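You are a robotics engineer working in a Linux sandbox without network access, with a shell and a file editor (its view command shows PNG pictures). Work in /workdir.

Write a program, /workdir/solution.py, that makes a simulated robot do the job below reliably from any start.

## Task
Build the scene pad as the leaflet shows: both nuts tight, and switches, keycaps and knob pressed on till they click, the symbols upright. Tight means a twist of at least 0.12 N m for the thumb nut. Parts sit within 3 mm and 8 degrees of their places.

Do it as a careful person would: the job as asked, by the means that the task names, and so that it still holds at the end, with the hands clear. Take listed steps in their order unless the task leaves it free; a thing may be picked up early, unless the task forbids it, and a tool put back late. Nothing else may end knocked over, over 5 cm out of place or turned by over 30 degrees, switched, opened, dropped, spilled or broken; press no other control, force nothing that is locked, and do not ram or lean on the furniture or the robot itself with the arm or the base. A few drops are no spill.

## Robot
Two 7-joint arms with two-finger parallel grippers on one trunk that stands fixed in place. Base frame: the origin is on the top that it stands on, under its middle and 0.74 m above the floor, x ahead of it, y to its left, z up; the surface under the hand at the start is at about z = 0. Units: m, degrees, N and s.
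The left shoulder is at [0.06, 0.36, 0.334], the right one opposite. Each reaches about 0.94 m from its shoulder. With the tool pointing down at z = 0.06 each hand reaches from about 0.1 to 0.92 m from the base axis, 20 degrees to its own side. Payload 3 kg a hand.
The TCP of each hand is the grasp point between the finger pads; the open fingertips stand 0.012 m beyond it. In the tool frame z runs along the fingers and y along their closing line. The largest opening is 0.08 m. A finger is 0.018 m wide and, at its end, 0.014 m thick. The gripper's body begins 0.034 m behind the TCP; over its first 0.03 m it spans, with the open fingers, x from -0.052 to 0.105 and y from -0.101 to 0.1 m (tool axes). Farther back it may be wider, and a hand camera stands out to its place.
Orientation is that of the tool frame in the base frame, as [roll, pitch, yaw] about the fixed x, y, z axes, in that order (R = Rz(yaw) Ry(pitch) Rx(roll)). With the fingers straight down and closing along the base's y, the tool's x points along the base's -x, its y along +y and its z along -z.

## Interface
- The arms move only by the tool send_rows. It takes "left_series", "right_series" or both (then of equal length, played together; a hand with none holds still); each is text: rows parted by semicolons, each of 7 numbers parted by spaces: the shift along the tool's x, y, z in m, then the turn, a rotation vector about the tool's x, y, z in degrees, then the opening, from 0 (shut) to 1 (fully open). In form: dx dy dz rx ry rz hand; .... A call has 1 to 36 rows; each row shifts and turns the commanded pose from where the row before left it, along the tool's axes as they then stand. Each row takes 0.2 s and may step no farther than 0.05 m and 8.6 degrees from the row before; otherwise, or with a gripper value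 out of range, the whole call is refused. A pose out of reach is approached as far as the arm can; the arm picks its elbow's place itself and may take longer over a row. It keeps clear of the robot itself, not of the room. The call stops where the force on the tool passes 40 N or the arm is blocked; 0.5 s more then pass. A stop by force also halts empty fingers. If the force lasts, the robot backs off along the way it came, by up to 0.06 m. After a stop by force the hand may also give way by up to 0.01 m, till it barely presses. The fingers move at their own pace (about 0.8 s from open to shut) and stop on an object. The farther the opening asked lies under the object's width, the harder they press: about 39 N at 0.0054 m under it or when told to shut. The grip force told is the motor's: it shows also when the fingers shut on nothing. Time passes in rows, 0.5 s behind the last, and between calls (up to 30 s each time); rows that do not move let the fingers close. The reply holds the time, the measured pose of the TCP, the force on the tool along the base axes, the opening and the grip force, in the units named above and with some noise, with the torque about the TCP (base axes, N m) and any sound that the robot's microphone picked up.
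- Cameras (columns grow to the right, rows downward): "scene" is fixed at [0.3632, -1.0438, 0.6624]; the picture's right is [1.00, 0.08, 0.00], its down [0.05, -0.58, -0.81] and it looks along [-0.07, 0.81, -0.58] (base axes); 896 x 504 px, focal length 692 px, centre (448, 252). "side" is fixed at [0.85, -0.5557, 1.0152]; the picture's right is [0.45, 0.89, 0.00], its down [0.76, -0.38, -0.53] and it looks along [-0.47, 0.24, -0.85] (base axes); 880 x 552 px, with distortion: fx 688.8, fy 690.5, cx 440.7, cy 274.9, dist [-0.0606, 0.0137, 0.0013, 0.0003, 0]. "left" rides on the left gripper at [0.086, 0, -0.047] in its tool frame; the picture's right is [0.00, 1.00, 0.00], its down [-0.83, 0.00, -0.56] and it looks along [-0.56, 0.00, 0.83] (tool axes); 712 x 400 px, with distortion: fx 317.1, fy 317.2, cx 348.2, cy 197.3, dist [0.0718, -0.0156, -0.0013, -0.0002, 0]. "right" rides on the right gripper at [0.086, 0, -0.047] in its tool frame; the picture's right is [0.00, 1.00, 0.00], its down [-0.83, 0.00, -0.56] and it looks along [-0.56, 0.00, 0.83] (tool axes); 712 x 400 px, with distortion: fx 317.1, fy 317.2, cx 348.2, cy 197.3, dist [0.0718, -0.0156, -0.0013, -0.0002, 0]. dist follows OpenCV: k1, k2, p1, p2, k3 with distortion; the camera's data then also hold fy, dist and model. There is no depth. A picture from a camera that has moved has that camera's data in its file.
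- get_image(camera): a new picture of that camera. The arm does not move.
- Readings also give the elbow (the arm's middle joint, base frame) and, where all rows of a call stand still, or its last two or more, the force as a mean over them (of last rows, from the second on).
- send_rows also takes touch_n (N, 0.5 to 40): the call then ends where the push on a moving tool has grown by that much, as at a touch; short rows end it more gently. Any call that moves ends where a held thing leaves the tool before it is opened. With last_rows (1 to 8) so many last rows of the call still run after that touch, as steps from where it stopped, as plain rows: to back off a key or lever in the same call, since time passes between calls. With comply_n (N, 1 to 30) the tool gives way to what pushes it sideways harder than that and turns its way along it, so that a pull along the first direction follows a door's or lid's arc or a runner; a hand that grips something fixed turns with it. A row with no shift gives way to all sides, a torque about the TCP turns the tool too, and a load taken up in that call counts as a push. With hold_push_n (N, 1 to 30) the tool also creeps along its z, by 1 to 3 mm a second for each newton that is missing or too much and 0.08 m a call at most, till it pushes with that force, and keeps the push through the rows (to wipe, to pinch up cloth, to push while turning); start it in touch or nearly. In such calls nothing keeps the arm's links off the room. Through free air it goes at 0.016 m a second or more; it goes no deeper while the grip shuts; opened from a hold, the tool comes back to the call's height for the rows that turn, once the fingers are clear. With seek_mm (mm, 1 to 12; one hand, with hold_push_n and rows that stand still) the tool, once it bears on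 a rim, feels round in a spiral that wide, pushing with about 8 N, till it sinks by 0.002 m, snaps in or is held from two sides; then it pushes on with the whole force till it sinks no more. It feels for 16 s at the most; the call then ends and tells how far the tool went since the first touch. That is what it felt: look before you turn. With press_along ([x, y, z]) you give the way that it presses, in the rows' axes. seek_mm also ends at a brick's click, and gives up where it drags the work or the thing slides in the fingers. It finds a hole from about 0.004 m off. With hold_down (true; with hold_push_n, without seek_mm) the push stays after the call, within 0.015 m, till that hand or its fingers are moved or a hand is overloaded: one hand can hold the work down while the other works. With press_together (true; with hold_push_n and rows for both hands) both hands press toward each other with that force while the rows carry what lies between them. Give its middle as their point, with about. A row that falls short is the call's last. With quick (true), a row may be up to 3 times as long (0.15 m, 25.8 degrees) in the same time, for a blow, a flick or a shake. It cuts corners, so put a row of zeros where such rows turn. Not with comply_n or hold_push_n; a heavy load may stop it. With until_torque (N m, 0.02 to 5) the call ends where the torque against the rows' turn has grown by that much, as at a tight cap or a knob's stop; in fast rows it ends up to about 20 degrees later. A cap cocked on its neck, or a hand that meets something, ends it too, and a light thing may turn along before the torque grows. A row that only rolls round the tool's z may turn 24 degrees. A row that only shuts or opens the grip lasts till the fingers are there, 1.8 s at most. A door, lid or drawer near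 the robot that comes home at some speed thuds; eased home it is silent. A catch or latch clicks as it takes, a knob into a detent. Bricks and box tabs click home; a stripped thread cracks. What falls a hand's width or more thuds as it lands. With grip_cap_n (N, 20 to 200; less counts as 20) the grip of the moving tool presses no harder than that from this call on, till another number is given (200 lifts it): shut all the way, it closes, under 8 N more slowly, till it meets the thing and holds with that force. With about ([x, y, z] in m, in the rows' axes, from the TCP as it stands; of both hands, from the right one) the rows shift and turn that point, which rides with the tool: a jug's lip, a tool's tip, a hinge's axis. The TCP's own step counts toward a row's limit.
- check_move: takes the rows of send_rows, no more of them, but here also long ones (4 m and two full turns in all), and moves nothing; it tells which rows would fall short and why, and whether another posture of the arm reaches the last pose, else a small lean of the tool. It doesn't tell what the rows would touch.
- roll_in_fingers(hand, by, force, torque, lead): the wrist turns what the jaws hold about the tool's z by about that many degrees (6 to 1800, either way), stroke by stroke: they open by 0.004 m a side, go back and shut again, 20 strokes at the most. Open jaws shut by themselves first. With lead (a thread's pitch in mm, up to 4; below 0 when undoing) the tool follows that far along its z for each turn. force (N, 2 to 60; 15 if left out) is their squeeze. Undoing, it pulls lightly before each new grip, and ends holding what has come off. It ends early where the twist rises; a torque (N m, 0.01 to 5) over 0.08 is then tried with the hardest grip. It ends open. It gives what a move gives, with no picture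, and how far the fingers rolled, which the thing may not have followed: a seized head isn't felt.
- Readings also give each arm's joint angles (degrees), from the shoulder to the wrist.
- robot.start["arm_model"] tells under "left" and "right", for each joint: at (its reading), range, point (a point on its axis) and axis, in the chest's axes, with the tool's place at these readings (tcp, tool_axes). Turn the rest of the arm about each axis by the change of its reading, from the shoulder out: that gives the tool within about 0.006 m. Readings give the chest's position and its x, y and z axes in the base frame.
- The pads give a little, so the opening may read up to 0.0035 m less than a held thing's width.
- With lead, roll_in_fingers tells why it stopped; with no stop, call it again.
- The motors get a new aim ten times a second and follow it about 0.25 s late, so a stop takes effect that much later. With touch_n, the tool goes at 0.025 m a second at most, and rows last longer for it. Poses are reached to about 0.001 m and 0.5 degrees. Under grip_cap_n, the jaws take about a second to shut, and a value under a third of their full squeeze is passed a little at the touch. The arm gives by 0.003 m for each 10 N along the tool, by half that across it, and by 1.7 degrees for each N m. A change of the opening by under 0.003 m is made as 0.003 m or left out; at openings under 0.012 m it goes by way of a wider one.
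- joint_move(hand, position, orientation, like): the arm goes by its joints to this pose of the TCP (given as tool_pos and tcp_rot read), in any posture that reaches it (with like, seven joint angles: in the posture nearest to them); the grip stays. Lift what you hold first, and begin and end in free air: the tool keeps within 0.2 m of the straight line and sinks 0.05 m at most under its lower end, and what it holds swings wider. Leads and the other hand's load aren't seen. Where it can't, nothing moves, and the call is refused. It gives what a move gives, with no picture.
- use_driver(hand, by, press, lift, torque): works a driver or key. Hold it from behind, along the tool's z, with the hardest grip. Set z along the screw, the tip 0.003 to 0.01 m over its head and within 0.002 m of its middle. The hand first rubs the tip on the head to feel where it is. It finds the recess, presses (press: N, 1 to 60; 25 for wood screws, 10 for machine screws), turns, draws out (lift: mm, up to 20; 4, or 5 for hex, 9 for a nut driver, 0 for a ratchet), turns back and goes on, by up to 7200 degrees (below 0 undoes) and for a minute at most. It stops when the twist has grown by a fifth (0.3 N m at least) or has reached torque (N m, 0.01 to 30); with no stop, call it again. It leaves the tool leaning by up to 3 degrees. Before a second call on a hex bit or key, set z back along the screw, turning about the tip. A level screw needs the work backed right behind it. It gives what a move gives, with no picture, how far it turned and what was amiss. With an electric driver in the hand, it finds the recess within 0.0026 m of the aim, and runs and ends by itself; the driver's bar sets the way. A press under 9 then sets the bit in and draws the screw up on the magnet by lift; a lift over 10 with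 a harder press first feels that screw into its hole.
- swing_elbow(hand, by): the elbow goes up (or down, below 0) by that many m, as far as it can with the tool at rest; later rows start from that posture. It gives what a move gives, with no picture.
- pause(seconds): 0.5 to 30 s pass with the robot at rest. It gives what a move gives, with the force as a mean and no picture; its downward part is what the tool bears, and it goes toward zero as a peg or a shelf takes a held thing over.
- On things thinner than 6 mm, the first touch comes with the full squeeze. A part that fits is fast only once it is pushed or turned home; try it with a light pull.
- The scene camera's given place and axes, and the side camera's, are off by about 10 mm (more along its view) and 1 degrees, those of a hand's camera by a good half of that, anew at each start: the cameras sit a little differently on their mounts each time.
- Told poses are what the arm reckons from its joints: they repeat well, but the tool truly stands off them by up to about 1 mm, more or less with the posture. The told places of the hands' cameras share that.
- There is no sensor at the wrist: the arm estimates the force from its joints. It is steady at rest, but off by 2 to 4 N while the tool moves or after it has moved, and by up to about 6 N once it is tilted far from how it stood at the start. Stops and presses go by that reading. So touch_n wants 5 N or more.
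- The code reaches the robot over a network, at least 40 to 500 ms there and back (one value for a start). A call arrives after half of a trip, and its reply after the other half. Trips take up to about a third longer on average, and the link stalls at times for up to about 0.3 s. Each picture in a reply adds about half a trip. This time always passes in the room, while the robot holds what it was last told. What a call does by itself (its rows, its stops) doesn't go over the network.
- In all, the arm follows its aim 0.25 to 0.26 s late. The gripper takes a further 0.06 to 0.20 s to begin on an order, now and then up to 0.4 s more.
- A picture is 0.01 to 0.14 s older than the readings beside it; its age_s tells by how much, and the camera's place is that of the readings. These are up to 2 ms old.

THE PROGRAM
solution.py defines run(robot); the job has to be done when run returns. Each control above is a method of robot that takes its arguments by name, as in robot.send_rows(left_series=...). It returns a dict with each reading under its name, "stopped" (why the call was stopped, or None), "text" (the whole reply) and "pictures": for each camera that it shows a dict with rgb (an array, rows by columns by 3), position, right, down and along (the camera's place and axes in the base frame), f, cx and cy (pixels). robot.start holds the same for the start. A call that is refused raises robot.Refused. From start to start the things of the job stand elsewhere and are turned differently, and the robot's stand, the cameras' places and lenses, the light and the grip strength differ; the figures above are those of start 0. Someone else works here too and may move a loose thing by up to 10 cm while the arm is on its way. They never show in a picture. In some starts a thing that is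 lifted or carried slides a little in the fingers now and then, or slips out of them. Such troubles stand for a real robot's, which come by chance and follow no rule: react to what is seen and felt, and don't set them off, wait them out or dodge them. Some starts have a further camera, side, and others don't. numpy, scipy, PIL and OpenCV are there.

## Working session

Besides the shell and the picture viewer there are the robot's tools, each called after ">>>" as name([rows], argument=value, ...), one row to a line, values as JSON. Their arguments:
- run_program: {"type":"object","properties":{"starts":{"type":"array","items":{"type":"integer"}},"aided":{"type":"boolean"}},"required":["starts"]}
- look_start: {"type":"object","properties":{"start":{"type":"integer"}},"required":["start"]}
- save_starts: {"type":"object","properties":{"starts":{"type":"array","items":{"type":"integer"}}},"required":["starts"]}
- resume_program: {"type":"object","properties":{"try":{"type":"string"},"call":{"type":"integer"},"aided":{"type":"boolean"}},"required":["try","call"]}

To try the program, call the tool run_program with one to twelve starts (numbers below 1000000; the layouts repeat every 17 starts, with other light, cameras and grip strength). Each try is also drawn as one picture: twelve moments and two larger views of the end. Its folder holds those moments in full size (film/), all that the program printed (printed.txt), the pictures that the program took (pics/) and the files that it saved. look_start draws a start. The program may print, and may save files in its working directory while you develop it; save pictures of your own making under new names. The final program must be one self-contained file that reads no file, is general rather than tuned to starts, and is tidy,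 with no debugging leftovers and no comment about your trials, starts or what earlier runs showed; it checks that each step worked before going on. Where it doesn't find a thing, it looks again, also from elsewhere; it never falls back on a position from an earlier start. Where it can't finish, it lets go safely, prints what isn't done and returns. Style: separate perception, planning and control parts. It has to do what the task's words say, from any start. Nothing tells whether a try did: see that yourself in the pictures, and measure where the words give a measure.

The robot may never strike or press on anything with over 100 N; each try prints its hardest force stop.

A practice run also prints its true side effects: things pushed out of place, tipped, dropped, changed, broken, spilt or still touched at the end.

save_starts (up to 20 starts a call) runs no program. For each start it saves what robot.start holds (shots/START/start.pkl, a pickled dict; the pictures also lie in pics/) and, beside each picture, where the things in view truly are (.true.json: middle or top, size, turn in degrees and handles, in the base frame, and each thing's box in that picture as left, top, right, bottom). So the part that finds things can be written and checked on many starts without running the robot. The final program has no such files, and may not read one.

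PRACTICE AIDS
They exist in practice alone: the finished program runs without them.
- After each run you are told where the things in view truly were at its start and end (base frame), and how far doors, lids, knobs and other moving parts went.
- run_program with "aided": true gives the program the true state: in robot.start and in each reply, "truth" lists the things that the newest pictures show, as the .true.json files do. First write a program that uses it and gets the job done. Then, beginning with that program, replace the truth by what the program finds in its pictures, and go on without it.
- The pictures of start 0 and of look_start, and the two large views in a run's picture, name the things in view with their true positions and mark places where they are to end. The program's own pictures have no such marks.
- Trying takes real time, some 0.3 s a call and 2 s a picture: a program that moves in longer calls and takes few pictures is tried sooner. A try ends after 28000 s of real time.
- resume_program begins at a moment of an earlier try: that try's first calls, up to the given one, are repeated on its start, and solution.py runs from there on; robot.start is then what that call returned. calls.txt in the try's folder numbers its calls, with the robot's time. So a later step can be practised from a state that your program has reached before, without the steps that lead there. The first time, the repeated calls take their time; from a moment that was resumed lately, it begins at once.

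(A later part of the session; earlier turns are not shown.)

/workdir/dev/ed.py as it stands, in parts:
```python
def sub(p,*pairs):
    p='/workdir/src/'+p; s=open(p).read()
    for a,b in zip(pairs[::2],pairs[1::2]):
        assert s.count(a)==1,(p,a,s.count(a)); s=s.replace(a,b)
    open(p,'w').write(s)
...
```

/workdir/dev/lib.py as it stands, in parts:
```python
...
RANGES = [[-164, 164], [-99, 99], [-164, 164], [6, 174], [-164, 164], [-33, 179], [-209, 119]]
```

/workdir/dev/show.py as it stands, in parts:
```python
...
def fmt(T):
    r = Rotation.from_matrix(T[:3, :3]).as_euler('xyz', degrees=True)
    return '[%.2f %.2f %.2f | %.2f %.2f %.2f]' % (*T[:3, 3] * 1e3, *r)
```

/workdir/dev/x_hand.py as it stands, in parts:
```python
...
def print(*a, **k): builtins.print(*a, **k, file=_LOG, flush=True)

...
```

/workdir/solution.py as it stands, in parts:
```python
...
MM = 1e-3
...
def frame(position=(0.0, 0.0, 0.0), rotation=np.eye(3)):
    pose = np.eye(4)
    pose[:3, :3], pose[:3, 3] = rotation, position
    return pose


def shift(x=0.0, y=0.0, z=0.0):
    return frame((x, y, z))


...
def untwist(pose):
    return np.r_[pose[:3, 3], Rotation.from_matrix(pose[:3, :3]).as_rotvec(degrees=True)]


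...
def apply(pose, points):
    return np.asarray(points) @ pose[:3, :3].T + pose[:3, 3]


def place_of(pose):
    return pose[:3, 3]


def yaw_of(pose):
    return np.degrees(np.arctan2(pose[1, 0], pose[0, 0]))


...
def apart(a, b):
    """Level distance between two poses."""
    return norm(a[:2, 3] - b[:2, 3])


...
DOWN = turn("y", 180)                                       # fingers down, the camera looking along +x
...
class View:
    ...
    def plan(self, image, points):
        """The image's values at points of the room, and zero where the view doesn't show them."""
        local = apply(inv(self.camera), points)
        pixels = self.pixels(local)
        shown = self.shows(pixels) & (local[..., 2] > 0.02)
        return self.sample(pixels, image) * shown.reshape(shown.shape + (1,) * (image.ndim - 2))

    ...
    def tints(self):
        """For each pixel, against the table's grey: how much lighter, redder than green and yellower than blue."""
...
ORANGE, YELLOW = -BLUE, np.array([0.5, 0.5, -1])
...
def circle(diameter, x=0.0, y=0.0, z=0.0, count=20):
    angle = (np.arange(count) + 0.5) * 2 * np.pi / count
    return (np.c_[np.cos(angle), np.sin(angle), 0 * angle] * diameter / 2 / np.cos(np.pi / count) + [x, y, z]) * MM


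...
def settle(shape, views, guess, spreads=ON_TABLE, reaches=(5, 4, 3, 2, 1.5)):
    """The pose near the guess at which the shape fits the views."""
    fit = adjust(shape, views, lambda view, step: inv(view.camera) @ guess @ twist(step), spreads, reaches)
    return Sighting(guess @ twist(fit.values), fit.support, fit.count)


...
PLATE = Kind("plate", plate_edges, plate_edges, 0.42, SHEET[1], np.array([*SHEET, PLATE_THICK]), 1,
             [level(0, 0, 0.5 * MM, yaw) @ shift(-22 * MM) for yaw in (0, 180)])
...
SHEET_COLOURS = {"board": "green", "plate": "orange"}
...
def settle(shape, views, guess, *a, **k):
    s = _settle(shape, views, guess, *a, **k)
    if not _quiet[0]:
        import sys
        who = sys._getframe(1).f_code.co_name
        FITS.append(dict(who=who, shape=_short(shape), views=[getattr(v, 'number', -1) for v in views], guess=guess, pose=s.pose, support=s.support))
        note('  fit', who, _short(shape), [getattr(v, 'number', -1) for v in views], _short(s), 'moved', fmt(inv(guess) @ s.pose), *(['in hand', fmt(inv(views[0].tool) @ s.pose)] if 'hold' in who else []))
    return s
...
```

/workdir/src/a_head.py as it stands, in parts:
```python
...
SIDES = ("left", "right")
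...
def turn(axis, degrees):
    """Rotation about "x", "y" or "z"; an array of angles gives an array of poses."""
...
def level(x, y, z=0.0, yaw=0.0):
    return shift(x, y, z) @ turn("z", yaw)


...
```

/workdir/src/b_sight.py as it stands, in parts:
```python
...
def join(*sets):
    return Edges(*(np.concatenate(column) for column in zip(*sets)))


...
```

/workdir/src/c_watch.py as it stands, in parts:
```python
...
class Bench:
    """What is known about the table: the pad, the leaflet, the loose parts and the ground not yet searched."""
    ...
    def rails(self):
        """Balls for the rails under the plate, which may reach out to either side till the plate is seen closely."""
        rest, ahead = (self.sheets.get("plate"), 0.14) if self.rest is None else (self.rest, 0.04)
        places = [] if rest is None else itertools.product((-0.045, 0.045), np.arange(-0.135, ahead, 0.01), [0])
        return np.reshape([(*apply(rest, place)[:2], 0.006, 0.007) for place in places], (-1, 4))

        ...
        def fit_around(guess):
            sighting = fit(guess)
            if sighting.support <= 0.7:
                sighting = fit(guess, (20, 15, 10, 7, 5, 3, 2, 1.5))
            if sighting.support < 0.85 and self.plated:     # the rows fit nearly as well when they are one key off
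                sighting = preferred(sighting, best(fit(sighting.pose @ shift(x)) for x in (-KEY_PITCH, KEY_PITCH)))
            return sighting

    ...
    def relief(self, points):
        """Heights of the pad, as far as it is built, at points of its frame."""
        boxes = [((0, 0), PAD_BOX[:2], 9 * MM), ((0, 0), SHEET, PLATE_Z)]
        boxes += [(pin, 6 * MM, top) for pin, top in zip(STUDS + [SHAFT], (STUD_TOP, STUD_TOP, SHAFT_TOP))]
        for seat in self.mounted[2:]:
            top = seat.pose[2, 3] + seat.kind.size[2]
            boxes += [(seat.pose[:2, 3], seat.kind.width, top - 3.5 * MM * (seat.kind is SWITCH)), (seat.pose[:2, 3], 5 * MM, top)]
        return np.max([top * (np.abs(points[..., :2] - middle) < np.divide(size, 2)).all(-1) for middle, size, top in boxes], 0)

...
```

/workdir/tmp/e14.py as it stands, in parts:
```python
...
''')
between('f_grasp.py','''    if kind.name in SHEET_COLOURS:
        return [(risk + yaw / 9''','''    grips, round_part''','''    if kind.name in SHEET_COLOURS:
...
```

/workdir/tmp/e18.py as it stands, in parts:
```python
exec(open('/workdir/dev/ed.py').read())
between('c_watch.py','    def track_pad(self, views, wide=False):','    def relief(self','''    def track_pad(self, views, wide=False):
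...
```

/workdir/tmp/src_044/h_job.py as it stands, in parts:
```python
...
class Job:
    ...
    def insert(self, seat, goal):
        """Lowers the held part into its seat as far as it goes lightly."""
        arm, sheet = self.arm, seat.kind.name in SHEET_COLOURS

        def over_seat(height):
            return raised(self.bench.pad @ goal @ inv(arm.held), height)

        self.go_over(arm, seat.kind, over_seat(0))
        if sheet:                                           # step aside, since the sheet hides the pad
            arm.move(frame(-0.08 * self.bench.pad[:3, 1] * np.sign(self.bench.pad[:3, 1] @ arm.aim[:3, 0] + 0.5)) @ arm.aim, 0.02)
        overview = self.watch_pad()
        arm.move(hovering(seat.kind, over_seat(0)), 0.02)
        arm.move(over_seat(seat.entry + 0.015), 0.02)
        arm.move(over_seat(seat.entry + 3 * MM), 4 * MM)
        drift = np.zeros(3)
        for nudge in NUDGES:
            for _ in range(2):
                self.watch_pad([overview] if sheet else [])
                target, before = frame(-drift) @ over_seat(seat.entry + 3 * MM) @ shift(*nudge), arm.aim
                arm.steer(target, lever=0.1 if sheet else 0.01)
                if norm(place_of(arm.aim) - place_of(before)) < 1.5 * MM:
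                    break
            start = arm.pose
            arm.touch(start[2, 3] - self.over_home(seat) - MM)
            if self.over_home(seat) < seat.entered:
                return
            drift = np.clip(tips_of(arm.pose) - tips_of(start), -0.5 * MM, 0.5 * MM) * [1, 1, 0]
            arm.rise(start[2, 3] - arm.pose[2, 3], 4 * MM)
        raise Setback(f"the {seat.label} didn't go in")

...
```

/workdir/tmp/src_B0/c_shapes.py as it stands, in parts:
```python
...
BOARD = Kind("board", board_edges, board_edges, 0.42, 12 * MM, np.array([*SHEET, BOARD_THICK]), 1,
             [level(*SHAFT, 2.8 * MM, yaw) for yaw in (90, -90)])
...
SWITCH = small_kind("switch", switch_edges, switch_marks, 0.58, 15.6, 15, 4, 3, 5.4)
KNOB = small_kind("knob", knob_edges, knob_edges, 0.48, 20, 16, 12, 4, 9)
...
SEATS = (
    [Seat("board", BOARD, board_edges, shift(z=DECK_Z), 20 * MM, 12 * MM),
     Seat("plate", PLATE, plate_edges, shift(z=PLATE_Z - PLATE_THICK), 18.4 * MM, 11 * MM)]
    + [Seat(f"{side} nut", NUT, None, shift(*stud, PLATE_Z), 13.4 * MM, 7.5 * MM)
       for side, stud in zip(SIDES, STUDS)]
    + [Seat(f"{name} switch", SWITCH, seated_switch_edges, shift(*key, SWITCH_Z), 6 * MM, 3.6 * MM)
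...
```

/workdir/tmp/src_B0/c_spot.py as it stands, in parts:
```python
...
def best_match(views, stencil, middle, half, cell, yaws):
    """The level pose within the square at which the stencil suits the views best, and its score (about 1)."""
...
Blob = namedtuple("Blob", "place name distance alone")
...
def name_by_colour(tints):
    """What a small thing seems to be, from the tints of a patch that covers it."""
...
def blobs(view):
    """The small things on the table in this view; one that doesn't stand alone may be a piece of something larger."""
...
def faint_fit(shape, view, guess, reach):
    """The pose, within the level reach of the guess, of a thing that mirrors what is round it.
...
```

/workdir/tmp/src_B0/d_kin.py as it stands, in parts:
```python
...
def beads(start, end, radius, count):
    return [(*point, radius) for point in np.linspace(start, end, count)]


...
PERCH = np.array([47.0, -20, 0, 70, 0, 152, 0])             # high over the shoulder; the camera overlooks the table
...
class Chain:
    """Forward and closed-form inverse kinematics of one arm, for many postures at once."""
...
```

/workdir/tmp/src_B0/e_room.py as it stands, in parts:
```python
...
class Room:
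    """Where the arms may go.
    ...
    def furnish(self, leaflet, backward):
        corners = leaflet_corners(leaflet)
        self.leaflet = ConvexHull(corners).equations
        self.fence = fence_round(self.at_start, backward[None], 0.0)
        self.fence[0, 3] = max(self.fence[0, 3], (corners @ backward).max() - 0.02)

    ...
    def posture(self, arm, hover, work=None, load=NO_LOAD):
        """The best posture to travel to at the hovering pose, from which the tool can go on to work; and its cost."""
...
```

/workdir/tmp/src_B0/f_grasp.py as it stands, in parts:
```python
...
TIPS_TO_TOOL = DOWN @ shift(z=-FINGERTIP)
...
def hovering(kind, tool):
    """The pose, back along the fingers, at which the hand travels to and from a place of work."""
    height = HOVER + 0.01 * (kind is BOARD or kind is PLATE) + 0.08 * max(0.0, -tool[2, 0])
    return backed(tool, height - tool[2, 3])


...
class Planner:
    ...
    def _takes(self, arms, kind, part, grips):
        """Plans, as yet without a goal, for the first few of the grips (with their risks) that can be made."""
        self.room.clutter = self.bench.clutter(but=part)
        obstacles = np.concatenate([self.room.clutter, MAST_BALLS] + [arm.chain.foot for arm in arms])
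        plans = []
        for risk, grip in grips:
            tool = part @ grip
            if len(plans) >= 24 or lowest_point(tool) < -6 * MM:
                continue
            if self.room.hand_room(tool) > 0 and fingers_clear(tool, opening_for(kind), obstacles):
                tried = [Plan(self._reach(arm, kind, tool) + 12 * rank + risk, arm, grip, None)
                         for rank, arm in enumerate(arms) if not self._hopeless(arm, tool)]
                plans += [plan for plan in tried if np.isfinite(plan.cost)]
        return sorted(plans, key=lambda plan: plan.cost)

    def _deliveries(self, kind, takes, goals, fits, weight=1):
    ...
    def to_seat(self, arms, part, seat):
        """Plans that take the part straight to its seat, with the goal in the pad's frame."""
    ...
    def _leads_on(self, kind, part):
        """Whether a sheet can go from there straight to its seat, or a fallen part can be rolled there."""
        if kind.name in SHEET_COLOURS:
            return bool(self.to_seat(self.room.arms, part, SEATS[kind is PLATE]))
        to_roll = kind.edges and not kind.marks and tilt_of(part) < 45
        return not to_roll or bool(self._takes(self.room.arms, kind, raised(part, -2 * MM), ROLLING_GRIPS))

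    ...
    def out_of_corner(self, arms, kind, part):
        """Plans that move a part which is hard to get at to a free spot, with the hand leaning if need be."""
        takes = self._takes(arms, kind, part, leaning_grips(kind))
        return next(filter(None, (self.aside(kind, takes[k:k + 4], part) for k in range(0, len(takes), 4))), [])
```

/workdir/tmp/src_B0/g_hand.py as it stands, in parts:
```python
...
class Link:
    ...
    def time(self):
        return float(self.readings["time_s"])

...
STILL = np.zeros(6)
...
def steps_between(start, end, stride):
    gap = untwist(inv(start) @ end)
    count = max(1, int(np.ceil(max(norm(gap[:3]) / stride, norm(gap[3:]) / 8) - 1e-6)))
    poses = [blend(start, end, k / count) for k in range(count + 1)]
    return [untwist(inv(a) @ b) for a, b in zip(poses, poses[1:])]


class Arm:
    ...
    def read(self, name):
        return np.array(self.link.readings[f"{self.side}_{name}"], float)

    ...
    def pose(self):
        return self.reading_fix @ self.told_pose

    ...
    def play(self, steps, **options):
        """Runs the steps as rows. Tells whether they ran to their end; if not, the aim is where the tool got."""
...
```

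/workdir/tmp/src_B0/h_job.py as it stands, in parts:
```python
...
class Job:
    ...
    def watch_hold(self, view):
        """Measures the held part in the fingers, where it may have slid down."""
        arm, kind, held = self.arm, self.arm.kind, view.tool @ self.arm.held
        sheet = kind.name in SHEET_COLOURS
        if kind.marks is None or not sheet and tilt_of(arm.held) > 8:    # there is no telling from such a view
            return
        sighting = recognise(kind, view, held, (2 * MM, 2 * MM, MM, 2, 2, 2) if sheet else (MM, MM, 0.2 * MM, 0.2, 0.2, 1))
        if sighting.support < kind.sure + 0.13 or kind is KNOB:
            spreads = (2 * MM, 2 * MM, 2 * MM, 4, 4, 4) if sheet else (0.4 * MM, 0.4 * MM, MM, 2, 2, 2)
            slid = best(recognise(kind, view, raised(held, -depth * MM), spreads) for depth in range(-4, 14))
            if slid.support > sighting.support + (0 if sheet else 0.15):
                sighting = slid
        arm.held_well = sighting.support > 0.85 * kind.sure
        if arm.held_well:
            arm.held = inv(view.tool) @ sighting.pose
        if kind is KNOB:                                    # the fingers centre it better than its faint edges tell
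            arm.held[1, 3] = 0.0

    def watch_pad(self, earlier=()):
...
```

```bash
cd /workdir; L=runs/052_start111/log.txt; n=$(grep -n "> mount (minus cap" $L | tail -1 | cut -d: -f1); sed -n "$((n+45)),\$p" $L | grep -v "^   #\|  fit" | head -40 | cut -c1-240; grep -n "< to_seat" $L | sed -E 's/ \[[^]]*\]//g' | cut -c1-120 | head -40
```

```text
< try_to_take True 0.2s
> set_down ([327.82 -1.45 0.00 | 0.00 0.00 88.56]) 
< touch True 0.0s
> find (minus) 
> examine (minus, [327.99 -1.83 0.00 | 0.00 0.00 0.00]) 
< outlook (left, [ 51.16   12.693   2.443 147.105  -1.553  20.22   55.   ]) 0.1s
  discover minus 272 [328.02 -1.71 -0.36 | 0.00 -0.00 89.10] 0.96/74 from [325.34 -0.87 0.00 | 0.00 0.00 0.00]
< examine (minus, [328.02 -1.71 -0.36 | 0.00 -0.00 89.10]) 0.3s
< find (minus, [328.02 -1.71 -0.36 | 0.00 -0.00 89.10]) 0.3s
< to_seat () 0.1s
< aside (Plan(3 l [0.00 0.00 13.10 | 180.00 0.00 90.00]), Plan(5 l [-0.00 -4.00 13.10 | 180.00 0.00 90.00]), Plan(10 l [0.00 0.00 13.10 | 180.00 0.00 90.00]) ..13) 0.1s
< out_of_corner (Plan(3 l [0.00 0.00 13.10 | 180.00 0.00 90.00]), Plan(5 l [-0.00 -4.00 13.10 | 180.00 0.00 90.00]), Plan(10 l [0.00 0.00 13.10 | 180.00 0.00 90.00]) ..13) 0.4s
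> move_aside (minus, [328.02 -1.71 -0.36 | 0.00 -0.00 89.10], (Plan(3 l [0.00 0.00 13.10 | 180.00 0.00 90.00]), Plan(5 l [-0.00 -4.00 13.10 | 180.00 0.00 90.00]), Plan(10 l [0.00 0.00 13.10 | 180.00 0.00 90.00]) ..13)) 
> try_to_take (minus, [328.02 -1.71 -0.36 | 0.00 -0.00 89.10], Plan(3 l [0.00 0.00 13.10 | 180.00 0.00 90.00])) 
> take (minus, [328.02 -1.71 -0.36 | 0.00 -0.00 89.10], Plan(3 l [0.00 0.00 13.10 | 180.00 0.00 90.00])) 
< touch True 0.0s
< try_to_take True 0.2s
> set_down ([327.82 -1.45 0.00 | 0.00 0.00 88.56]) 
< touch True 0.0s
> find (minus) 
> examine (minus, [328.60 -1.69 0.00 | 0.00 0.00 0.00]) 
< outlook (left, [ 50.911  12.722   2.6   147.059  -1.655  20.24   55.   ]) 0.2s
  discover minus 277 [327.46 -1.58 -0.27 | 0.00 0.00 88.98] 0.96/74 from [323.63 -0.75 0.00 | 0.00 0.00 0.00]
< examine (minus, [327.46 -1.58 -0.27 | 0.00 0.00 88.98]) 0.3s
< find (minus, [327.46 -1.58 -0.27 | 0.00 0.00 88.98]) 0.3s
< to_seat () 0.1s
< aside (Plan(3 l [0.00 0.00 13.10 | 180.00 0.00 90.00]), Plan(6 l [-0.00 -4.00 13.10 | 180.00 0.00 90.00]), Plan(11 l [0.00 0.00 13.10 | 180.00 0.00 90.00]) ..13) 0.1s
< out_of_corner (Plan(3 l [0.00 0.00 13.10 | 180.00 0.00 90.00]), Plan(6 l [-0.00 -4.00 13.10 | 180.00 0.00 90.00]), Plan(11 l [0.00 0.00 13.10 | 180.00 0.00 90.00]) ..13) 0.4s
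> move_aside (minus, [327.46 -1.58 -0.27 | 0.00 0.00 88.98], (Plan(3 l [0.00 0.00 13.10 | 180.00 0.00 90.00]), Plan(6 l [-0.00 -4.00 13.10 | 180.00 0.00 90.00]), Plan(11 l [0.00 0.00 13.10 | 180.00 0.00 90.00]) ..13)) 
> try_to_take (minus, [327.46 -1.58 -0.27 | 0.00 0.00 88.98], Plan(3 l [0.00 0.00 13.10 | 180.00 0.00 90.00])) 
> take (minus, [327.46 -1.58 -0.27 | 0.00 0.00 88.98], Plan(3 l [0.00 0.00 13.10 | 180.00 0.00 90.00])) 
< touch True 0.0s
< try_to_take True 0.3s
> set_down ([327.82 -1.45 0.00 | 0.00 0.00 88.56]) 
< touch True 0.0s
> find (minus) 
> examine (minus, [328.06 -1.56 0.00 | 0.00 0.00 0.00]) 
< outlook (left, [ 51.061  12.675   2.506 147.137  -1.592  20.207  55.   ]) 0.1s
  discover minus 282 [328.88 -1.58 -0.23 | 0.00 0.00 88.69] 0.99/74 from [326.50 -0.47 0.00 | 0.00 0.00 0.00]
< examine (minus, [328.88 -1.58 -0.23 | 0.00 0.00 88.69]) 0.3s
84:< to_seat () 0.0s
85:< to_seat (Plan(38 r), Plan(45 l), Plan(51 l) ..4) 0.1s
86:< to_seat (Plan(41 r), Plan(47 r), Plan(49 l) ..4) 0.1s
131:< to_seat (Plan(28 r), Plan(36 r), Plan(61 l) ..4) 0.1s
222:< to_seat (Plan(40 r), Plan(46 r), Plan(83 l) ..4) 0.1s
294:< to_seat (Plan(64 l), Plan(65 l), Plan(65 l) ..288) 0.4s
414:< to_seat (Plan(45 l), Plan(45 l), Plan(48 l) ..216) 0.3s
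502:< to_seat (Plan(22 l), Plan(41 l), Plan(49 r) ..8) 0.1s
584:< to_seat (Plan(13 l), Plan(25 l), Plan(46 l) ..8) 0.1s
667:< to_seat (Plan(13 l), Plan(16 l), Plan(16 l) ..16) 0.1s
755:< to_seat () 0.0s
806:< to_seat (Plan(25 l), Plan(32 l), Plan(33 l) ..16) 0.1s
920:< to_seat (Plan(15 l), Plan(18 l), Plan(19 l) ..16) 0.1s
1042:< to_seat () 0.0s
1067:< to_seat () 0.0s
1092:< to_seat () 0.0s
1117:< to_seat () 0.0s
1170:< to_seat (Plan(13 l), Plan(15 l), Plan(19 l) ..16) 0.1s
1292:< to_seat (Plan(34 l), Plan(40 l), Plan(71 r) ..8) 0.1s
1363:< to_seat () 0.1s
1413:< to_seat (Plan(28 l), Plan(61 r), Plan(71 l) ..4) 0.1s
1486:< to_seat (Plan(20 l), Plan(21 l), Plan(43 l) ..8) 0.1s
1561:< to_seat (Plan(29 l), Plan(57 r), Plan(67 l) ..4) 0.1s
1632:< to_seat (Plan(43 l), Plan(68 l), Plan(116 r) ..4) 0.1s
1778:< to_seat (Plan(17 l), Plan(20 l), Plan(31 l) ..16) 0.1s
1852:< to_seat () 0.0s
1906:< to_seat () 0.1s
1956:< to_seat () 0.1s
2006:< to_seat () 0.1s
2055:< to_seat () 0.1s
2104:< to_seat () 0.1s
2154:< to_seat () 0.1s
2204:< to_seat () 0.1s
2272:< to_seat () 0.1s
2322:< to_seat () 0.1s
2372:< to_seat () 0.1s
2421:< to_seat () 0.1s
2488:< to_seat () 0.1s
2556:< to_seat () 0.1s
2606:< to_seat () 0.1s
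```

```bash
cd /workdir; L=runs/052_start111/log.txt; sed -n "2900,\$p" $L | grep  "to_seat\|insert\|ENTERED\|mount\|track_pad" | tail -22 | cut -c1-200; cat > tmp/t23.py <<'EOF'
exec(open('/workdir/dev/lib.py').read())
class A: pass
arms=[]
for s in SIDES:
    a=A(); a.side=s; a.chain=Chain(s,RANGES); a.q=PERCH.copy(); a.barred=np.zeros((0,7)); arms.append(a)
room=Room(arms)
pad=level(0.23007,0.00108,0.001,-91.44)
room.furnish(pad@level(0,0.25,0,0),pad[:3,1])
for x in (0.24,0.23,0.2295,0.228,0.22,0.21,0.2,0.19):
  for y in (0.0,-0.02,0.02,0.06,-0.06):
    pad=level(x,y,0.001,-91.44); out=[]
    for seat in SEATS[13:16]:
        row=[]
        for arm in arms:
            for yaw in (0,180):
                tool=pad@seat.pose@turn('z',yaw)@seat.kind.grips[0]@TIPS_TO_TOOL
                row.append('%4.0f'%room.posture(arm,hovering(seat.kind,tool),tool)[1])
        out.append(' '.join(row))
    print(x,y,' | '.join(out))
EOF
python tmp/t23.py
```

```text
< to_seat (Plan(41 l [0.00 -0.00 13.10 | 180.00 0.00 -0.00]), Plan(53 l [-0.00 0.00 13.10 | 180.00 0.00 180.00]), Plan(55 l [0.00 -0.00 13.10 | 180.00 0.00 -0.00]) ..8) 0.1s
> insert (minus cap, [6.00 -17.50 27.10 | -0.00 0.00 0.00]) 
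  fit track_pad built_edges  [286] [228.94 0.54 1.28 | -0.15 0.16 -91.37] 0.82/201 moved [0.49 -0.89 0.65 | -0.15 0.16 0.06]
  fit track_pad built_edges  [287] [228.67 0.47 1.21 | -0.10 0.07 -91.42] 0.91/146 moved [0.08 -0.27 -0.06 | -0.10 0.07 -0.05]
  fit track_pad built_edges  [288] [228.86 0.46 1.34 | -0.14 0.04 -91.41] 0.91/149 moved [0.01 0.19 0.13 | -0.14 0.04 0.01]
  fit track_pad built_edges  [289] [228.94 0.76 1.17 | -0.08 0.08 -91.43] 0.83/128 moved [-0.30 0.07 -0.17 | -0.08 0.08 -0.02]
  ENTERED minus cap left 289 over 1.32 table 0.07 seat-held in tool [ 1.33 -0.07  0.2 ] pad z 1.17
> mount (knob) 
  fit track_pad built_edges  [290] [229.96 1.23 1.25 | 0.17 0.29 -91.52] 1.00/166 moved [-0.80 1.08 -0.09 | 0.17 0.29 -0.10]
< to_seat (Plan(16 l [-0.00 0.00 16.40 | 180.00 0.00 180.00]), Plan(18 l [-0.00 -0.00 16.40 | -180.00 0.00 -150.00]), Plan(18 l [0.00 0.00 16.40 | 180.00 0.00 30.00]) ..36) 0.2s
> insert (knob, [38.00 -0.00 27.00 | 0.00 0.00 0.00]) 
  fit track_pad built_edges  [295] [229.12 0.78 1.12 | 0.10 0.42 -91.27] 0.90/125 moved [0.47 -0.83 -0.13 | 0.10 0.42 0.24]
  fit track_pad built_edges  [296] [229.07 0.57 1.39 | -0.15 0.03 -91.38] 0.95/131 moved [0.21 -0.05 0.27 | -0.15 0.03 -0.10]
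  fit track_pad built_edges  [297] [228.92 0.26 1.25 | -0.07 -0.06 -91.35] 0.91/125 moved [0.31 -0.14 -0.13 | -0.07 -0.06 0.03]
  ENTERED knob left 297 over 1.33 table -0.14 seat-held in tool [ 1.5  -0.16 -0.1 ] pad z 1.25
0.24 0.0   16   37   19   12 |   14   26   19   12 |   12   23   21   14
0.24 -0.02   15   28   19   12 |   12   23   21   14 |   12   21   24   14
0.24 0.02   28   54   20   12 |   16   35   19   12 |   14   26   20   12
0.24 0.06   46   65   19   12 |   41   58   20   12 |   19   45   20   12
0.24 -0.06   12   22   23   13 |   13   21   32   17 |   12   19   55   40
0.23 0.0   22   38   20   13 |   13   25   19   12 |   13   22   20   13
0.23 -0.02   14   27   19   12 |   13   22   20   12 |   13   20   24   16
0.23 0.02   29   55   20   12 |   20   35   20   13 |   12   24   19   12
0.23 0.06   67   73   18   11 |   38   62   19   12 |   26   48   20   13
0.23 -0.06   13   21   21   14 |   12   20   31   18 |   12   19   56   49
0.2295 0.0   21   38   20   13 |   13   25   19   12 |   13   22   20   13
0.2295 -0.02   14   27   19   12 |   13   22   19   12 |   13   20   24   16
0.2295 0.02   31   55   19   12 |   19   35   20   13 |   12   24   19   12
0.2295 0.06   67   73   18   11 |   38   62   19   12 |   26   48   20   13
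0.2295 -0.06   13   21   21   14 |   12   20   31   19 |   11   19   56   49
0.228 0.0   21   38   20   13 |   13   25   20   12 |   13   22   19   12
0.228 -0.02   14   27   20   12 |   13   22   19   12 |   13   20   23   16
0.228 0.02   39   55   19   12 |   19   35   20   13 |   12   24   19   12
0.228 0.06   68   73   19   11 |   37   59   19   12 |   29   49   20   12
0.228 -0.06   14   21   21   14 |   12   20   31   20 |   12   19   56   45
0.22 0.0   19   38   20   12 |   15   25   21   14 |   13   21   20   13
0.22 -0.02   15   26   21   13 |   14   21   20   13 |   12   19   22   15
0.22 0.02   51   58   19   12 |   17   34   20   12 |   14   23   21   14
0.22 0.06   71   74   19   12 |   39   54   19   12 |   35   51   19   12
0.22 -0.06   13   20   20   13 |   12   19   29   22 |   12   20   46   34
0.21 0.0   21   37   19   12 |   16   24   20   12 |   12   19   21   14
0.21 -0.02   18   25   19   12 |   13   20   21   14 |   12   20   24   17
0.21 0.02   35   46   19   12 |   21   33   19   12 |   15   22   20   13
0.21 0.06   74   74   19   12 |   44   51   20   13 |   33   47   19   12
0.21 -0.06   12   19   23   16 |   13   20   26   18 |   13   20   49   42
0.2 0.0   28   36   20   13 |   16   24   23   15 |   23   30   30   23
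0.2 -0.02   16   23   19   12 |   22   29   29   22 |   15   22   26   19
0.2 0.02   37   45   20   13 |   23   30   20   13 |   19   26   26   19
0.2 0.06   78   74   19   11 |   43   50   19   12 |   48   58   20   13
0.2 -0.06   17   24   25   18 |   13   20   34   27 |   12   19   42   35
0.19 0.0   23   30   20   13 |   36   43   41   34 |  inf  inf  inf  inf
0.19 -0.02   32   39   37   30 |  inf  inf  inf  inf |   33   40   42   35
0.19 0.02   40   47   19   12 |   21   28   22   15 |  inf  inf  inf  inf
0.19 0.06   80   74   19   12 |   59   67   19   11 |   35   42   19   12
0.19 -0.06  inf  inf  inf  inf |   16   23   37   30 |   12   19   48   41
```

```bash
cd /workdir; cat > tmp/e19.py <<'EOF'
exec(open('/workdir/dev/ed.py').read())
sub('f_grasp.py','''        """Whether a sheet can go from there straight to its seat, or a fallen part can be rolled there."""
        if kind.name in SHEET_COLOURS:
            return bool(self.to_seat(self.room.arms, part, SEATS[kind is PLATE]))
''','''        """Whether a part can go from there straight to its seat, or a fallen part can be rolled there."""
        seats = [seat for seat in SEATS[len(self.bench.mounted):] if seat.kind is kind]
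        if seats:
            return bool(self.to_seat(self.room.arms, part, seats[0]))
''')
EOF
python tmp/e19.py; python build.py; awk 'length>125{print FILENAME":"FNR": "length}' src/*.py; awk 'length>120' solution.py | wc -l; python -m pyflakes solution.py 2>&1 | head; cat build.py
```

```text
2522 lines
src/c_shapes.py:48: 130
src/c_spot.py:90: 127
src/c_spot.py:145: 137
src/c_spot.py:229: 126
src/c_watch.py:67: 128
src/c_watch.py:117: 126
src/c_watch.py:196: 128
src/c_watch.py:211: 131
src/c_watch.py:212: 128
src/c_watch.py:218: 130
src/d_kin.py:34: 134
src/e_room.py:115: 127
src/e_room.py:116: 130
src/f_grasp.py:77: 134
src/f_grasp.py:90: 129
src/f_grasp.py:180: 126
src/f_grasp.py:206: 133
src/g_hand.py:170: 126
src/h_job.py:410: 127
44
python3.13: No module named pyflakes
import glob, sys
files = sorted(glob.glob('/workdir/src/*.py')) + ['/workdir/dev/' + a for a in sys.argv[1:]]
text = ''.join(open(f).read() for f in files)
compile(text, 'solution.py', 'exec')
open('/workdir/solution.py', 'w').write(text)
print(len(text.splitlines()), 'lines')
```

```bash
cd /workdir; cp solution.py tmp/before_wrap.py; awk 'length>124{print FILENAME":"FNR":"$0}' src/*.py
```

```text
src/c_shapes.py:48:NUT_BODIES = [(NUT_BODY, YELLOW), (np.r_[circle(13), circle(13, z=2.2)], YELLOW), (np.r_[circle(5.6, z=-0.1), circle(5.6)], DARK)]
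src/c_spot.py:90:        sightings += [settle(base_edges, [view], rough @ turn("z", yaw), (0.01, 0.01, 0.2 * MM, 0.01, 0.01, 4), (4, 3, 2, 1.5))
src/c_spot.py:145:        name = name_by_colour(tints[max(row + down - 6, 0):row + down + 7, max(column + right - 6, 0):column + right + 7].reshape(-1, 3))
src/c_spot.py:223:    return faint_fit(knob_edges, view, guess, 3 * spreads[0]) if kind is KNOB else settle(kind.marks, [view], guess, spreads)
src/c_spot.py:229:        pose, support, count = settle(kind.edges, [view], guess, (6 * MM, 6 * MM, 5 * MM, 4, 4, 4), (16, 12, 8, 5, 3, 2, 1.5))
src/c_watch.py:67:        return blob.name == "knob" and self.rest is not None and norm(self.rails()[:, :2] - blob.place[:2], axis=1).min() < 0.01
src/c_watch.py:117:        return sorted((pair for pair in others if 0.015 < apart(pair[1], part) < 0.13), key=lambda pair: apart(pair[1], part))
src/c_watch.py:196:            return fit_around(best_match(views, stencil, place_of(last), 0.25, 3 * MM, yaw_of(last) + np.arange(-60, 61, 4))[0])
src/c_watch.py:211:            boxes += [(seat.pose[:2, 3], seat.kind.width, top - 3.5 * MM * (seat.kind is SWITCH)), (seat.pose[:2, 3], 5 * MM, top)]
src/c_watch.py:212:        return np.max([top * (np.abs(points[..., :2] - middle) < np.divide(size, 2)).all(-1) for middle, size, top in boxes], 0)
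src/c_watch.py:215:        """Points of the pad's frame that fill a thing which has come to lie on or at the pad since the portrait; or None."""
src/c_watch.py:218:            [own.plan(image, apply(pad, grid)) for image in (cv2.GaussianBlur(own.tints, (0, 0), 0.8), np.ones(own.hidden.shape))]
src/d_kin.py:34:    beads((0, 0, 0.005), (0, 0, 0.089), 0.0688, 4) + [(0, 0, 0.134, 0.0665)] + beads((-0.054, 0, 0.081), (-0.069, 0, 0.049), 0.064, 2)
src/d_kin.py:35:    + beads((-0.003, -0.0685, 0), (-0.135, -0.046, 0), 0.0143, 8) + beads((-0.003, 0.0685, 0), (-0.135, 0.046, 0), 0.0143, 8)
src/e_room.py:115:        count = int(max(norm(place_of(end) - place_of(start)) / 0.024, (abs(yaw) + norm(untwist(inv(lean[0]) @ lean[1]))) / 8))
src/e_room.py:116:        poses = [frame(place_of(start) + share * (place_of(end) - place_of(start))) @ turn("z", share * yaw) @ blend(*lean, share)
src/f_grasp.py:77:        ways = [(0, np.eye(4)), (10, turn("z", 90))] if kind is BOARD else [(abs(x) / 4, shift(x * MM)) for x in (0, 22, -22, 44, 66)]
src/f_grasp.py:90:            grips += [(risk, turn("z", yaw_of(grip) + skew) @ shift(np.copysign(1, tilt) * short) @ tool) for grip in kind.grips]
src/f_grasp.py:129:            options = [self.room.posture(arm, self.bench.pad @ level(x, 0, height, yaw) @ DOWN) for yaw in range(0, 360, 45)]
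src/f_grasp.py:180:        plans = self._deliveries(kind, takes, goals, lambda tool: not between_rows or abs(tool[:3, 1] @ pad[:3, 1]) > 0.99, 2)
src/f_grasp.py:206:        for (cost, tips, opening), arm, yaw in itertools.product(sorted(options, key=lambda option: option[0])[:12], arms, (0, 180)):
src/f_grasp.py:215:        spots = np.array([level(*place, yaw_of(pad) + yaw) for place in places for yaw in range(0, 180 if sheet else 1, 30)])
src/g_hand.py:170:            ran = self.play(steps_between(self.aim, lift(self.aim, min(0.0, height - before)), 1.2 * MM) + [STILL], touch_n=5)
src/h_job.py:410:        if sheet:                                           # step aside as far as there is room, since the sheet hides the pad
```

```bash
cd /workdir; grep -h "LEAFLET" runs/052_start111/log.txt | tail -1; cat > tmp/t24.py <<'EOF'
exec(open('/workdir/dev/lib.py').read())
class A: pass
arms=[]
for s in SIDES:
    a=A(); a.side=s; a.chain=Chain(s,RANGES); a.q=PERCH.copy(); a.barred=np.zeros((0,7)); arms.append(a)
room=Room(arms)
rng=np.random.default_rng(0)
pad=level(0.23007,0.00108,0.001,-91.44); leaflet=pad@level(0,0.25,0,0)
room.furnish(leaflet,pad[:3,1])
for k,part in ((15,level(0.252,-0.399,0,71)),(15,level(0.328,-0.001,0,88)),(2,level(0.1,-0.2,0,0)),(11,level(0.1,-0.2,0,30)),(16,level(0.1,0.2,0,30)),(5,level(0.12,0.2,0,30))):
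    b=Bench(leaflet,pad); b.mounted=SEATS[:k]; b.sheets={}
    for j in range(16-k): b.blobs.append(Blob(np.r_[rng.uniform(0.1,0.42),rng.uniform(0.12,0.4)*rng.choice([-1,1]),0],'switch',0.2,True))
    p=Planner(room,b,rng); seat=SEATS[k]
    t=time.process_time(); plans=p.out_of_corner(arms,seat.kind,part); t=time.process_time()-t
    print(seat.label,len(p.to_seat(arms,part,seat)),'%.1fs'%t,plans and (round(plans[0].cost),fmt(plans[0].goal),len(p.to_seat(arms,plans[0].goal,seat))))
EOF
python tmp/t24.py
```

```text
  LEAFLET [464.50 -25.00 0.00 | 0.00 0.00 -83.00] from [464.50 -27.50 0.00 | 0.00 0.00 -83.00]
minus cap 0 0.9s (80, '[328.04 -1.38 0.00 | 0.00 0.00 -1.44]', 8)
minus cap 8 0.6s (61, '[328.04 -1.38 0.00 | 0.00 0.00 178.56]', 8)
left nut 24 2.0s (35, '[328.04 -1.38 0.00 | 0.00 0.00 -1.44]', 288)
play cap 0 0.9s (46, '[328.04 -1.38 0.00 | 0.00 0.00 -1.44]', 4)
knob 4 1.3s (46, '[328.04 -1.38 0.00 | 0.00 0.00 88.56]', 48)
play switch 2 0.9s (45, '[328.04 -1.38 0.00 | 0.00 0.00 -91.44]', 16)
```

```bash
cd /workdir; cat > tmp/e20.py <<'EOF'
exec(open('/workdir/dev/ed.py').read())
sub('c_shapes.py',''', YELLOW), (np.r_[circle(5.6, z=-0.1)''',''', YELLOW),
              (np.r_[circle(5.6, z=-0.1)''')
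sub('c_spot.py',
'''        sightings += [settle(base_edges, [view], rough @ turn("z", yaw), (0.01, 0.01, 0.2 * MM, 0.01, 0.01, 4), (4, 3, 2, 1.5))
                      for yaw in (0, 180)]''',
'''        sightings += [settle(base_edges, [view], rough @ turn("z", yaw), (0.01, 0.01, 0.2 * MM, 0.01, 0.01, 4),
                             (4, 3, 2, 1.5)) for yaw in (0, 180)]''',
'''        name = name_by_colour(tints[max(row + down - 6, 0):row + down + 7, max(column + right - 6, 0):column + right + 7].reshape(-1, 3))''',
'''        covered = tints[max(row + down - 6, 0):row + down + 7, max(column + right - 6, 0):column + right + 7]
        name = name_by_colour(covered.reshape(-1, 3))''',
'''    return faint_fit(knob_edges, view, guess, 3 * spreads[0]) if kind is KNOB else settle(kind.marks, [view], guess, spreads)''',
'''    if kind is KNOB:
        return faint_fit(knob_edges, view, guess, 3 * spreads[0])
    return settle(kind.marks, [view], guess, spreads)''',
'''(6 * MM, 6 * MM, 5 * MM, 4, 4, 4), (16, 12, 8, 5, 3, 2, 1.5))''','''(6 * MM, 6 * MM, 5 * MM, 4, 4, 4),
                                      (16, 12, 8, 5, 3, 2, 1.5))''')
sub('c_watch.py',
'''        return blob.name == "knob" and self.rest is not None and norm(self.rails()[:, :2] - blob.place[:2], axis=1).min() < 0.01''',
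'''        return (blob.name == "knob" and self.rest is not None
                and norm(self.rails()[:, :2] - blob.place[:2], axis=1).min() < 0.01)''',
'''        return sorted((pair for pair in others if 0.015 < apart(pair[1], part) < 0.13), key=lambda pair: apart(pair[1], part))''',
'''        close = [pair for pair in others if 0.015 < apart(pair[1], part) < 0.13]
        return sorted(close, key=lambda pair: apart(pair[1], part))''',
'''            return fit_around(best_match(views, stencil, place_of(last), 0.25, 3 * MM, yaw_of(last) + np.arange(-60, 61, 4))[0])''',
'''            yaws = yaw_of(last) + np.arange(-60, 61, 4)
            return fit_around(best_match(views, stencil, place_of(last), 0.25, 3 * MM, yaws)[0])''',
'''            top = seat.pose[2, 3] + seat.kind.size[2]
            boxes += [(seat.pose[:2, 3], seat.kind.width, top - 3.5 * MM * (seat.kind is SWITCH)), (seat.pose[:2, 3], 5 * MM, top)]
        return np.max([top * (np.abs(points[..., :2] - middle) < np.divide(size, 2)).all(-1) for middle, size, top in boxes], 0)''',
'''            middle, top = seat.pose[:2, 3], seat.pose[2, 3] + seat.kind.size[2]
            boxes += [(middle, seat.kind.width, top - 3.5 * MM * (seat.kind is SWITCH)), (middle, 5 * MM, top)]
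        return np.max([top * (np.abs(points[..., :2] - middle) < np.divide(size, 2)).all(-1)
                       for middle, size, top in boxes], 0)''',
'''that fill a thing which has come to lie on or at the pad since the portrait; or None.''',
'''that fill a thing which has come to lie on or at it since the portrait; or None.''',
'''            [own.plan(image, apply(pad, grid)) for image in (cv2''','''            [own.plan(image, apply(pad, grid))
             for image in (cv2''')
sub('d_kin.py',
'''[(0, 0, 0.134, 0.0665)] + beads((-0.054''','''[(0, 0, 0.134, 0.0665)]
    + beads((-0.054''',
'''(-0.135, -0.046, 0), 0.0143, 8) + beads(''','''(-0.135, -0.046, 0), 0.0143, 8)
    + beads(''')
sub('e_room.py',
'''        count = int(max(norm(place_of(end) - place_of(start)) / 0.024, (abs(yaw) + norm(untwist(inv(lean[0]) @ lean[1]))) / 8))
        poses = [frame(place_of(start) + share * (place_of(end) - place_of(start))) @ turn''',
'''        line = place_of(end) - place_of(start)
        count = int(max(norm(line) / 0.024, (abs(yaw) + norm(untwist(inv(lean[0]) @ lean[1]))) / 8))
        poses = [frame(place_of(start) + share * line) @ turn''')
sub('f_grasp.py',
'''        ways = [(0, np.eye(4)), (10, turn("z", 90))] if kind is BOARD else [(abs(x) / 4, shift(x * MM)) for x in (0, 22, -22, 44, 66)]''',
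'''        ways = ([(0, np.eye(4)), (10, turn("z", 90))] if kind is BOARD
                else [(abs(x) / 4, shift(x * MM)) for x in (0, 22, -22, 44, 66)])''',
'''            grips += [(risk, turn("z", yaw_of(grip) + skew) @ shift(np.copysign(1, tilt) * short) @ tool) for grip in kind.grips]''',
'''            tool = shift(np.copysign(1, tilt) * short) @ tool
            grips += [(risk, turn("z", yaw_of(grip) + skew) @ tool) for grip in kind.grips]''',
'''level(x, 0, height, yaw) @ DOWN) for yaw in range(0, 360, 45)]''','''level(x, 0, height, yaw) @ DOWN)
                       for yaw in range(0, 360, 45)]''',
'''        plans = self._deliveries(kind, takes, goals, lambda tool: not between_rows or abs(tool[:3, 1] @ pad[:3, 1]) > 0.99, 2)''',
'''        plans = self._deliveries(kind, takes, goals,
                                 lambda tool: not between_rows or abs(tool[:3, 1] @ pad[:3, 1]) > 0.99, weight=2)''',
'''        plans = []
        for (cost, tips, opening), arm, yaw in itertools.product(sorted(options, key=lambda option: option[0])[:12], arms, (0, 180)):''',
'''        options.sort(key=lambda option: option[0])
        plans = []
        for (cost, tips, opening), arm, yaw in itertools.product(options[:12], arms, (0, 180)):''',
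'''        spots = np.array([level(*place, yaw_of(pad) + yaw) for place in places for yaw in range(0, 180 if sheet else 1, 30)])''',
'''        yaws = yaw_of(pad) + np.arange(0, 180 if sheet else 1, 30)
        spots = np.array([level(*place, yaw) for place in places for yaw in yaws])''')
sub('g_hand.py',
'''            ran = self.play(steps_between(self.aim, lift(self.aim, min(0.0, height - before)), 1.2 * MM) + [STILL], touch_n=5)''',
'''            below = lift(self.aim, min(0.0, height - before))
            ran = self.play(steps_between(self.aim, below, 1.2 * MM) + [STILL], touch_n=5)''')
sub('h_job.py','# step aside as far as there is room, since the sheet hides the pad','# step aside, since the sheet hides the pad')
EOF
python tmp/e20.py && python build.py && awk 'length>124' solution.py; diff tmp/before_wrap.py solution.py | head -150; python tmp/t24.py
```

```text
2542 lines
444c444,445
< NUT_BODIES = [(NUT_BODY, YELLOW), (np.r_[circle(13), circle(13, z=2.2)], YELLOW), (np.r_[circle(5.6, z=-0.1), circle(5.6)], DARK)]
---
> NUT_BODIES = [(NUT_BODY, YELLOW), (np.r_[circle(13), circle(13, z=2.2)], YELLOW),
>               (np.r_[circle(5.6, z=-0.1), circle(5.6)], DARK)]
687,688c688,689
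<         sightings += [settle(base_edges, [view], rough @ turn("z", yaw), (0.01, 0.01, 0.2 * MM, 0.01, 0.01, 4), (4, 3, 2, 1.5))
<                       for yaw in (0, 180)]
---
>         sightings += [settle(base_edges, [view], rough @ turn("z", yaw), (0.01, 0.01, 0.2 * MM, 0.01, 0.01, 4),
>                              (4, 3, 2, 1.5)) for yaw in (0, 180)]
742c743,744
<         name = name_by_colour(tints[max(row + down - 6, 0):row + down + 7, max(column + right - 6, 0):column + right + 7].reshape(-1, 3))
---
>         covered = tints[max(row + down - 6, 0):row + down + 7, max(column + right - 6, 0):column + right + 7]
>         name = name_by_colour(covered.reshape(-1, 3))
820c822,824
<     return faint_fit(knob_edges, view, guess, 3 * spreads[0]) if kind is KNOB else settle(kind.marks, [view], guess, spreads)
---
>     if kind is KNOB:
>         return faint_fit(knob_edges, view, guess, 3 * spreads[0])
>     return settle(kind.marks, [view], guess, spreads)
826c830,831
<         pose, support, count = settle(kind.edges, [view], guess, (6 * MM, 6 * MM, 5 * MM, 4, 4, 4), (16, 12, 8, 5, 3, 2, 1.5))
---
>         pose, support, count = settle(kind.edges, [view], guess, (6 * MM, 6 * MM, 5 * MM, 4, 4, 4),
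>                                       (16, 12, 8, 5, 3, 2, 1.5))
912c917,918
<         return blob.name == "knob" and self.rest is not None and norm(self.rails()[:, :2] - blob.place[:2], axis=1).min() < 0.01
---
>         return (blob.name == "knob" and self.rest is not None
>                 and norm(self.rails()[:, :2] - blob.place[:2], axis=1).min() < 0.01)
962c968,969
<         return sorted((pair for pair in others if 0.015 < apart(pair[1], part) < 0.13), key=lambda pair: apart(pair[1], part))
---
>         close = [pair for pair in others if 0.015 < apart(pair[1], part) < 0.13]
>         return sorted(close, key=lambda pair: apart(pair[1], part))
1041c1048,1049
<             return fit_around(best_match(views, stencil, place_of(last), 0.25, 3 * MM, yaw_of(last) + np.arange(-60, 61, 4))[0])
---
>             yaws = yaw_of(last) + np.arange(-60, 61, 4)
>             return fit_around(best_match(views, stencil, place_of(last), 0.25, 3 * MM, yaws)[0])
1055,1057c1063,1066
<             top = seat.pose[2, 3] + seat.kind.size[2]
<             boxes += [(seat.pose[:2, 3], seat.kind.width, top - 3.5 * MM * (seat.kind is SWITCH)), (seat.pose[:2, 3], 5 * MM, top)]
<         return np.max([top * (np.abs(points[..., :2] - middle) < np.divide(size, 2)).all(-1) for middle, size, top in boxes], 0)
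---
>             middle, top = seat.pose[:2, 3], seat.pose[2, 3] + seat.kind.size[2]
>             boxes += [(middle, seat.kind.width, top - 3.5 * MM * (seat.kind is SWITCH)), (middle, 5 * MM, top)]
>         return np.max([top * (np.abs(points[..., :2] - middle) < np.divide(size, 2)).all(-1)
>                        for middle, size, top in boxes], 0)
1060c1069
<         """Points of the pad's frame that fill a thing which has come to lie on or at the pad since the portrait; or None."""
---
>         """Points of the pad's frame that fill a thing which has come to lie on or at it since the portrait; or None."""
1063c1072,1073
<             [own.plan(image, apply(pad, grid)) for image in (cv2.GaussianBlur(own.tints, (0, 0), 0.8), np.ones(own.hidden.shape))]
---
>             [own.plan(image, apply(pad, grid))
>              for image in (cv2.GaussianBlur(own.tints, (0, 0), 0.8), np.ones(own.hidden.shape))]
1109,1110c1119,1122
<     beads((0, 0, 0.005), (0, 0, 0.089), 0.0688, 4) + [(0, 0, 0.134, 0.0665)] + beads((-0.054, 0, 0.081), (-0.069, 0, 0.049), 0.064, 2)
<     + beads((-0.003, -0.0685, 0), (-0.135, -0.046, 0), 0.0143, 8) + beads((-0.003, 0.0685, 0), (-0.135, 0.046, 0), 0.0143, 8)
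---
>     beads((0, 0, 0.005), (0, 0, 0.089), 0.0688, 4) + [(0, 0, 0.134, 0.0665)]
>     + beads((-0.054, 0, 0.081), (-0.069, 0, 0.049), 0.064, 2)
>     + beads((-0.003, -0.0685, 0), (-0.135, -0.046, 0), 0.0143, 8)
>     + beads((-0.003, 0.0685, 0), (-0.135, 0.046, 0), 0.0143, 8)
1301,1302c1313,1315
<         count = int(max(norm(place_of(end) - place_of(start)) / 0.024, (abs(yaw) + norm(untwist(inv(lean[0]) @ lean[1]))) / 8))
<         poses = [frame(place_of(start) + share * (place_of(end) - place_of(start))) @ turn("z", share * yaw) @ blend(*lean, share)
---
>         line = place_of(end) - place_of(start)
>         count = int(max(norm(line) / 0.024, (abs(yaw) + norm(untwist(inv(lean[0]) @ lean[1]))) / 8))
>         poses = [frame(place_of(start) + share * line) @ turn("z", share * yaw) @ blend(*lean, share)
1460c1473,1474
<         ways = [(0, np.eye(4)), (10, turn("z", 90))] if kind is BOARD else [(abs(x) / 4, shift(x * MM)) for x in (0, 22, -22, 44, 66)]
---
>         ways = ([(0, np.eye(4)), (10, turn("z", 90))] if kind is BOARD
>                 else [(abs(x) / 4, shift(x * MM)) for x in (0, 22, -22, 44, 66)])
1473c1487,1488
<             grips += [(risk, turn("z", yaw_of(grip) + skew) @ shift(np.copysign(1, tilt) * short) @ tool) for grip in kind.grips]
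---
>             tool = shift(np.copysign(1, tilt) * short) @ tool
>             grips += [(risk, turn("z", yaw_of(grip) + skew) @ tool) for grip in kind.grips]
1512c1527,1528
<             options = [self.room.posture(arm, self.bench.pad @ level(x, 0, height, yaw) @ DOWN) for yaw in range(0, 360, 45)]
---
>             options = [self.room.posture(arm, self.bench.pad @ level(x, 0, height, yaw) @ DOWN)
>                        for yaw in range(0, 360, 45)]
1563c1579,1580
<         plans = self._deliveries(kind, takes, goals, lambda tool: not between_rows or abs(tool[:3, 1] @ pad[:3, 1]) > 0.99, 2)
---
>         plans = self._deliveries(kind, takes, goals,
>                                  lambda tool: not between_rows or abs(tool[:3, 1] @ pad[:3, 1]) > 0.99, weight=2)
1587a1605
>         options.sort(key=lambda option: option[0])
1589c1607
<         for (cost, tips, opening), arm, yaw in itertools.product(sorted(options, key=lambda option: option[0])[:12], arms, (0, 180)):
---
>         for (cost, tips, opening), arm, yaw in itertools.product(options[:12], arms, (0, 180)):
1598c1616,1617
<         spots = np.array([level(*place, yaw_of(pad) + yaw) for place in places for yaw in range(0, 180 if sheet else 1, 30)])
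---
>         yaws = yaw_of(pad) + np.arange(0, 180 if sheet else 1, 30)
>         spots = np.array([level(*place, yaw) for place in places for yaw in yaws])
1829c1848,1849
<             ran = self.play(steps_between(self.aim, lift(self.aim, min(0.0, height - before)), 1.2 * MM) + [STILL], touch_n=5)
---
>             below = lift(self.aim, min(0.0, height - before))
>             ran = self.play(steps_between(self.aim, below, 1.2 * MM) + [STILL], touch_n=5)
2320c2340
<         if sheet:                                           # step aside as far as there is room, since the sheet hides the pad
---
>         if sheet:                                           # step aside, since the sheet hides the pad
minus cap 0 0.9s (80, '[328.04 -1.38 0.00 | 0.00 0.00 -1.44]', 8)
minus cap 8 0.7s (61, '[328.04 -1.38 0.00 | 0.00 0.00 178.56]', 8)
left nut 24 2.1s (35, '[328.04 -1.38 0.00 | 0.00 0.00 -1.44]', 288)
play cap 0 0.9s (46, '[328.04 -1.38 0.00 | 0.00 0.00 -1.44]', 4)
knob 4 1.3s (46, '[328.04 -1.38 0.00 | 0.00 0.00 88.56]', 48)
play switch 2 0.8s (45, '[328.04 -1.38 0.00 | 0.00 0.00 -91.44]', 16)
```

```bash
cd /workdir; python build.py; rm -rf tmp/src_B; cp -r src tmp/src_B; cp solution.py tmp/clean_B.py; grep -n "open(\|pickle\|truth\|TODO\|debug" solution.py; tail -12 solution.py
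```

```text
2542 lines
882:        self.unseen = cells[self.in_the_open(cells, 0.025)]
884:    def in_the_open(self, places, margin):
904:        fresh = [blob for blob in blobs(view) if self.in_the_open(blob.place, 0) and not self._is_rail(blob)]
        missing = [seat.label for seat in SEATS if not self.bench or seat not in self.bench.mounted]
        print(f"Not done: {', '.join(missing)}." if missing else "The scene pad is built.")


def run(robot):
    job = Job(robot)
    try:
        job.build()
    except Setback as setback:
        print(f"Giving up: {setback}.")
    finally:
        job.finish()
```

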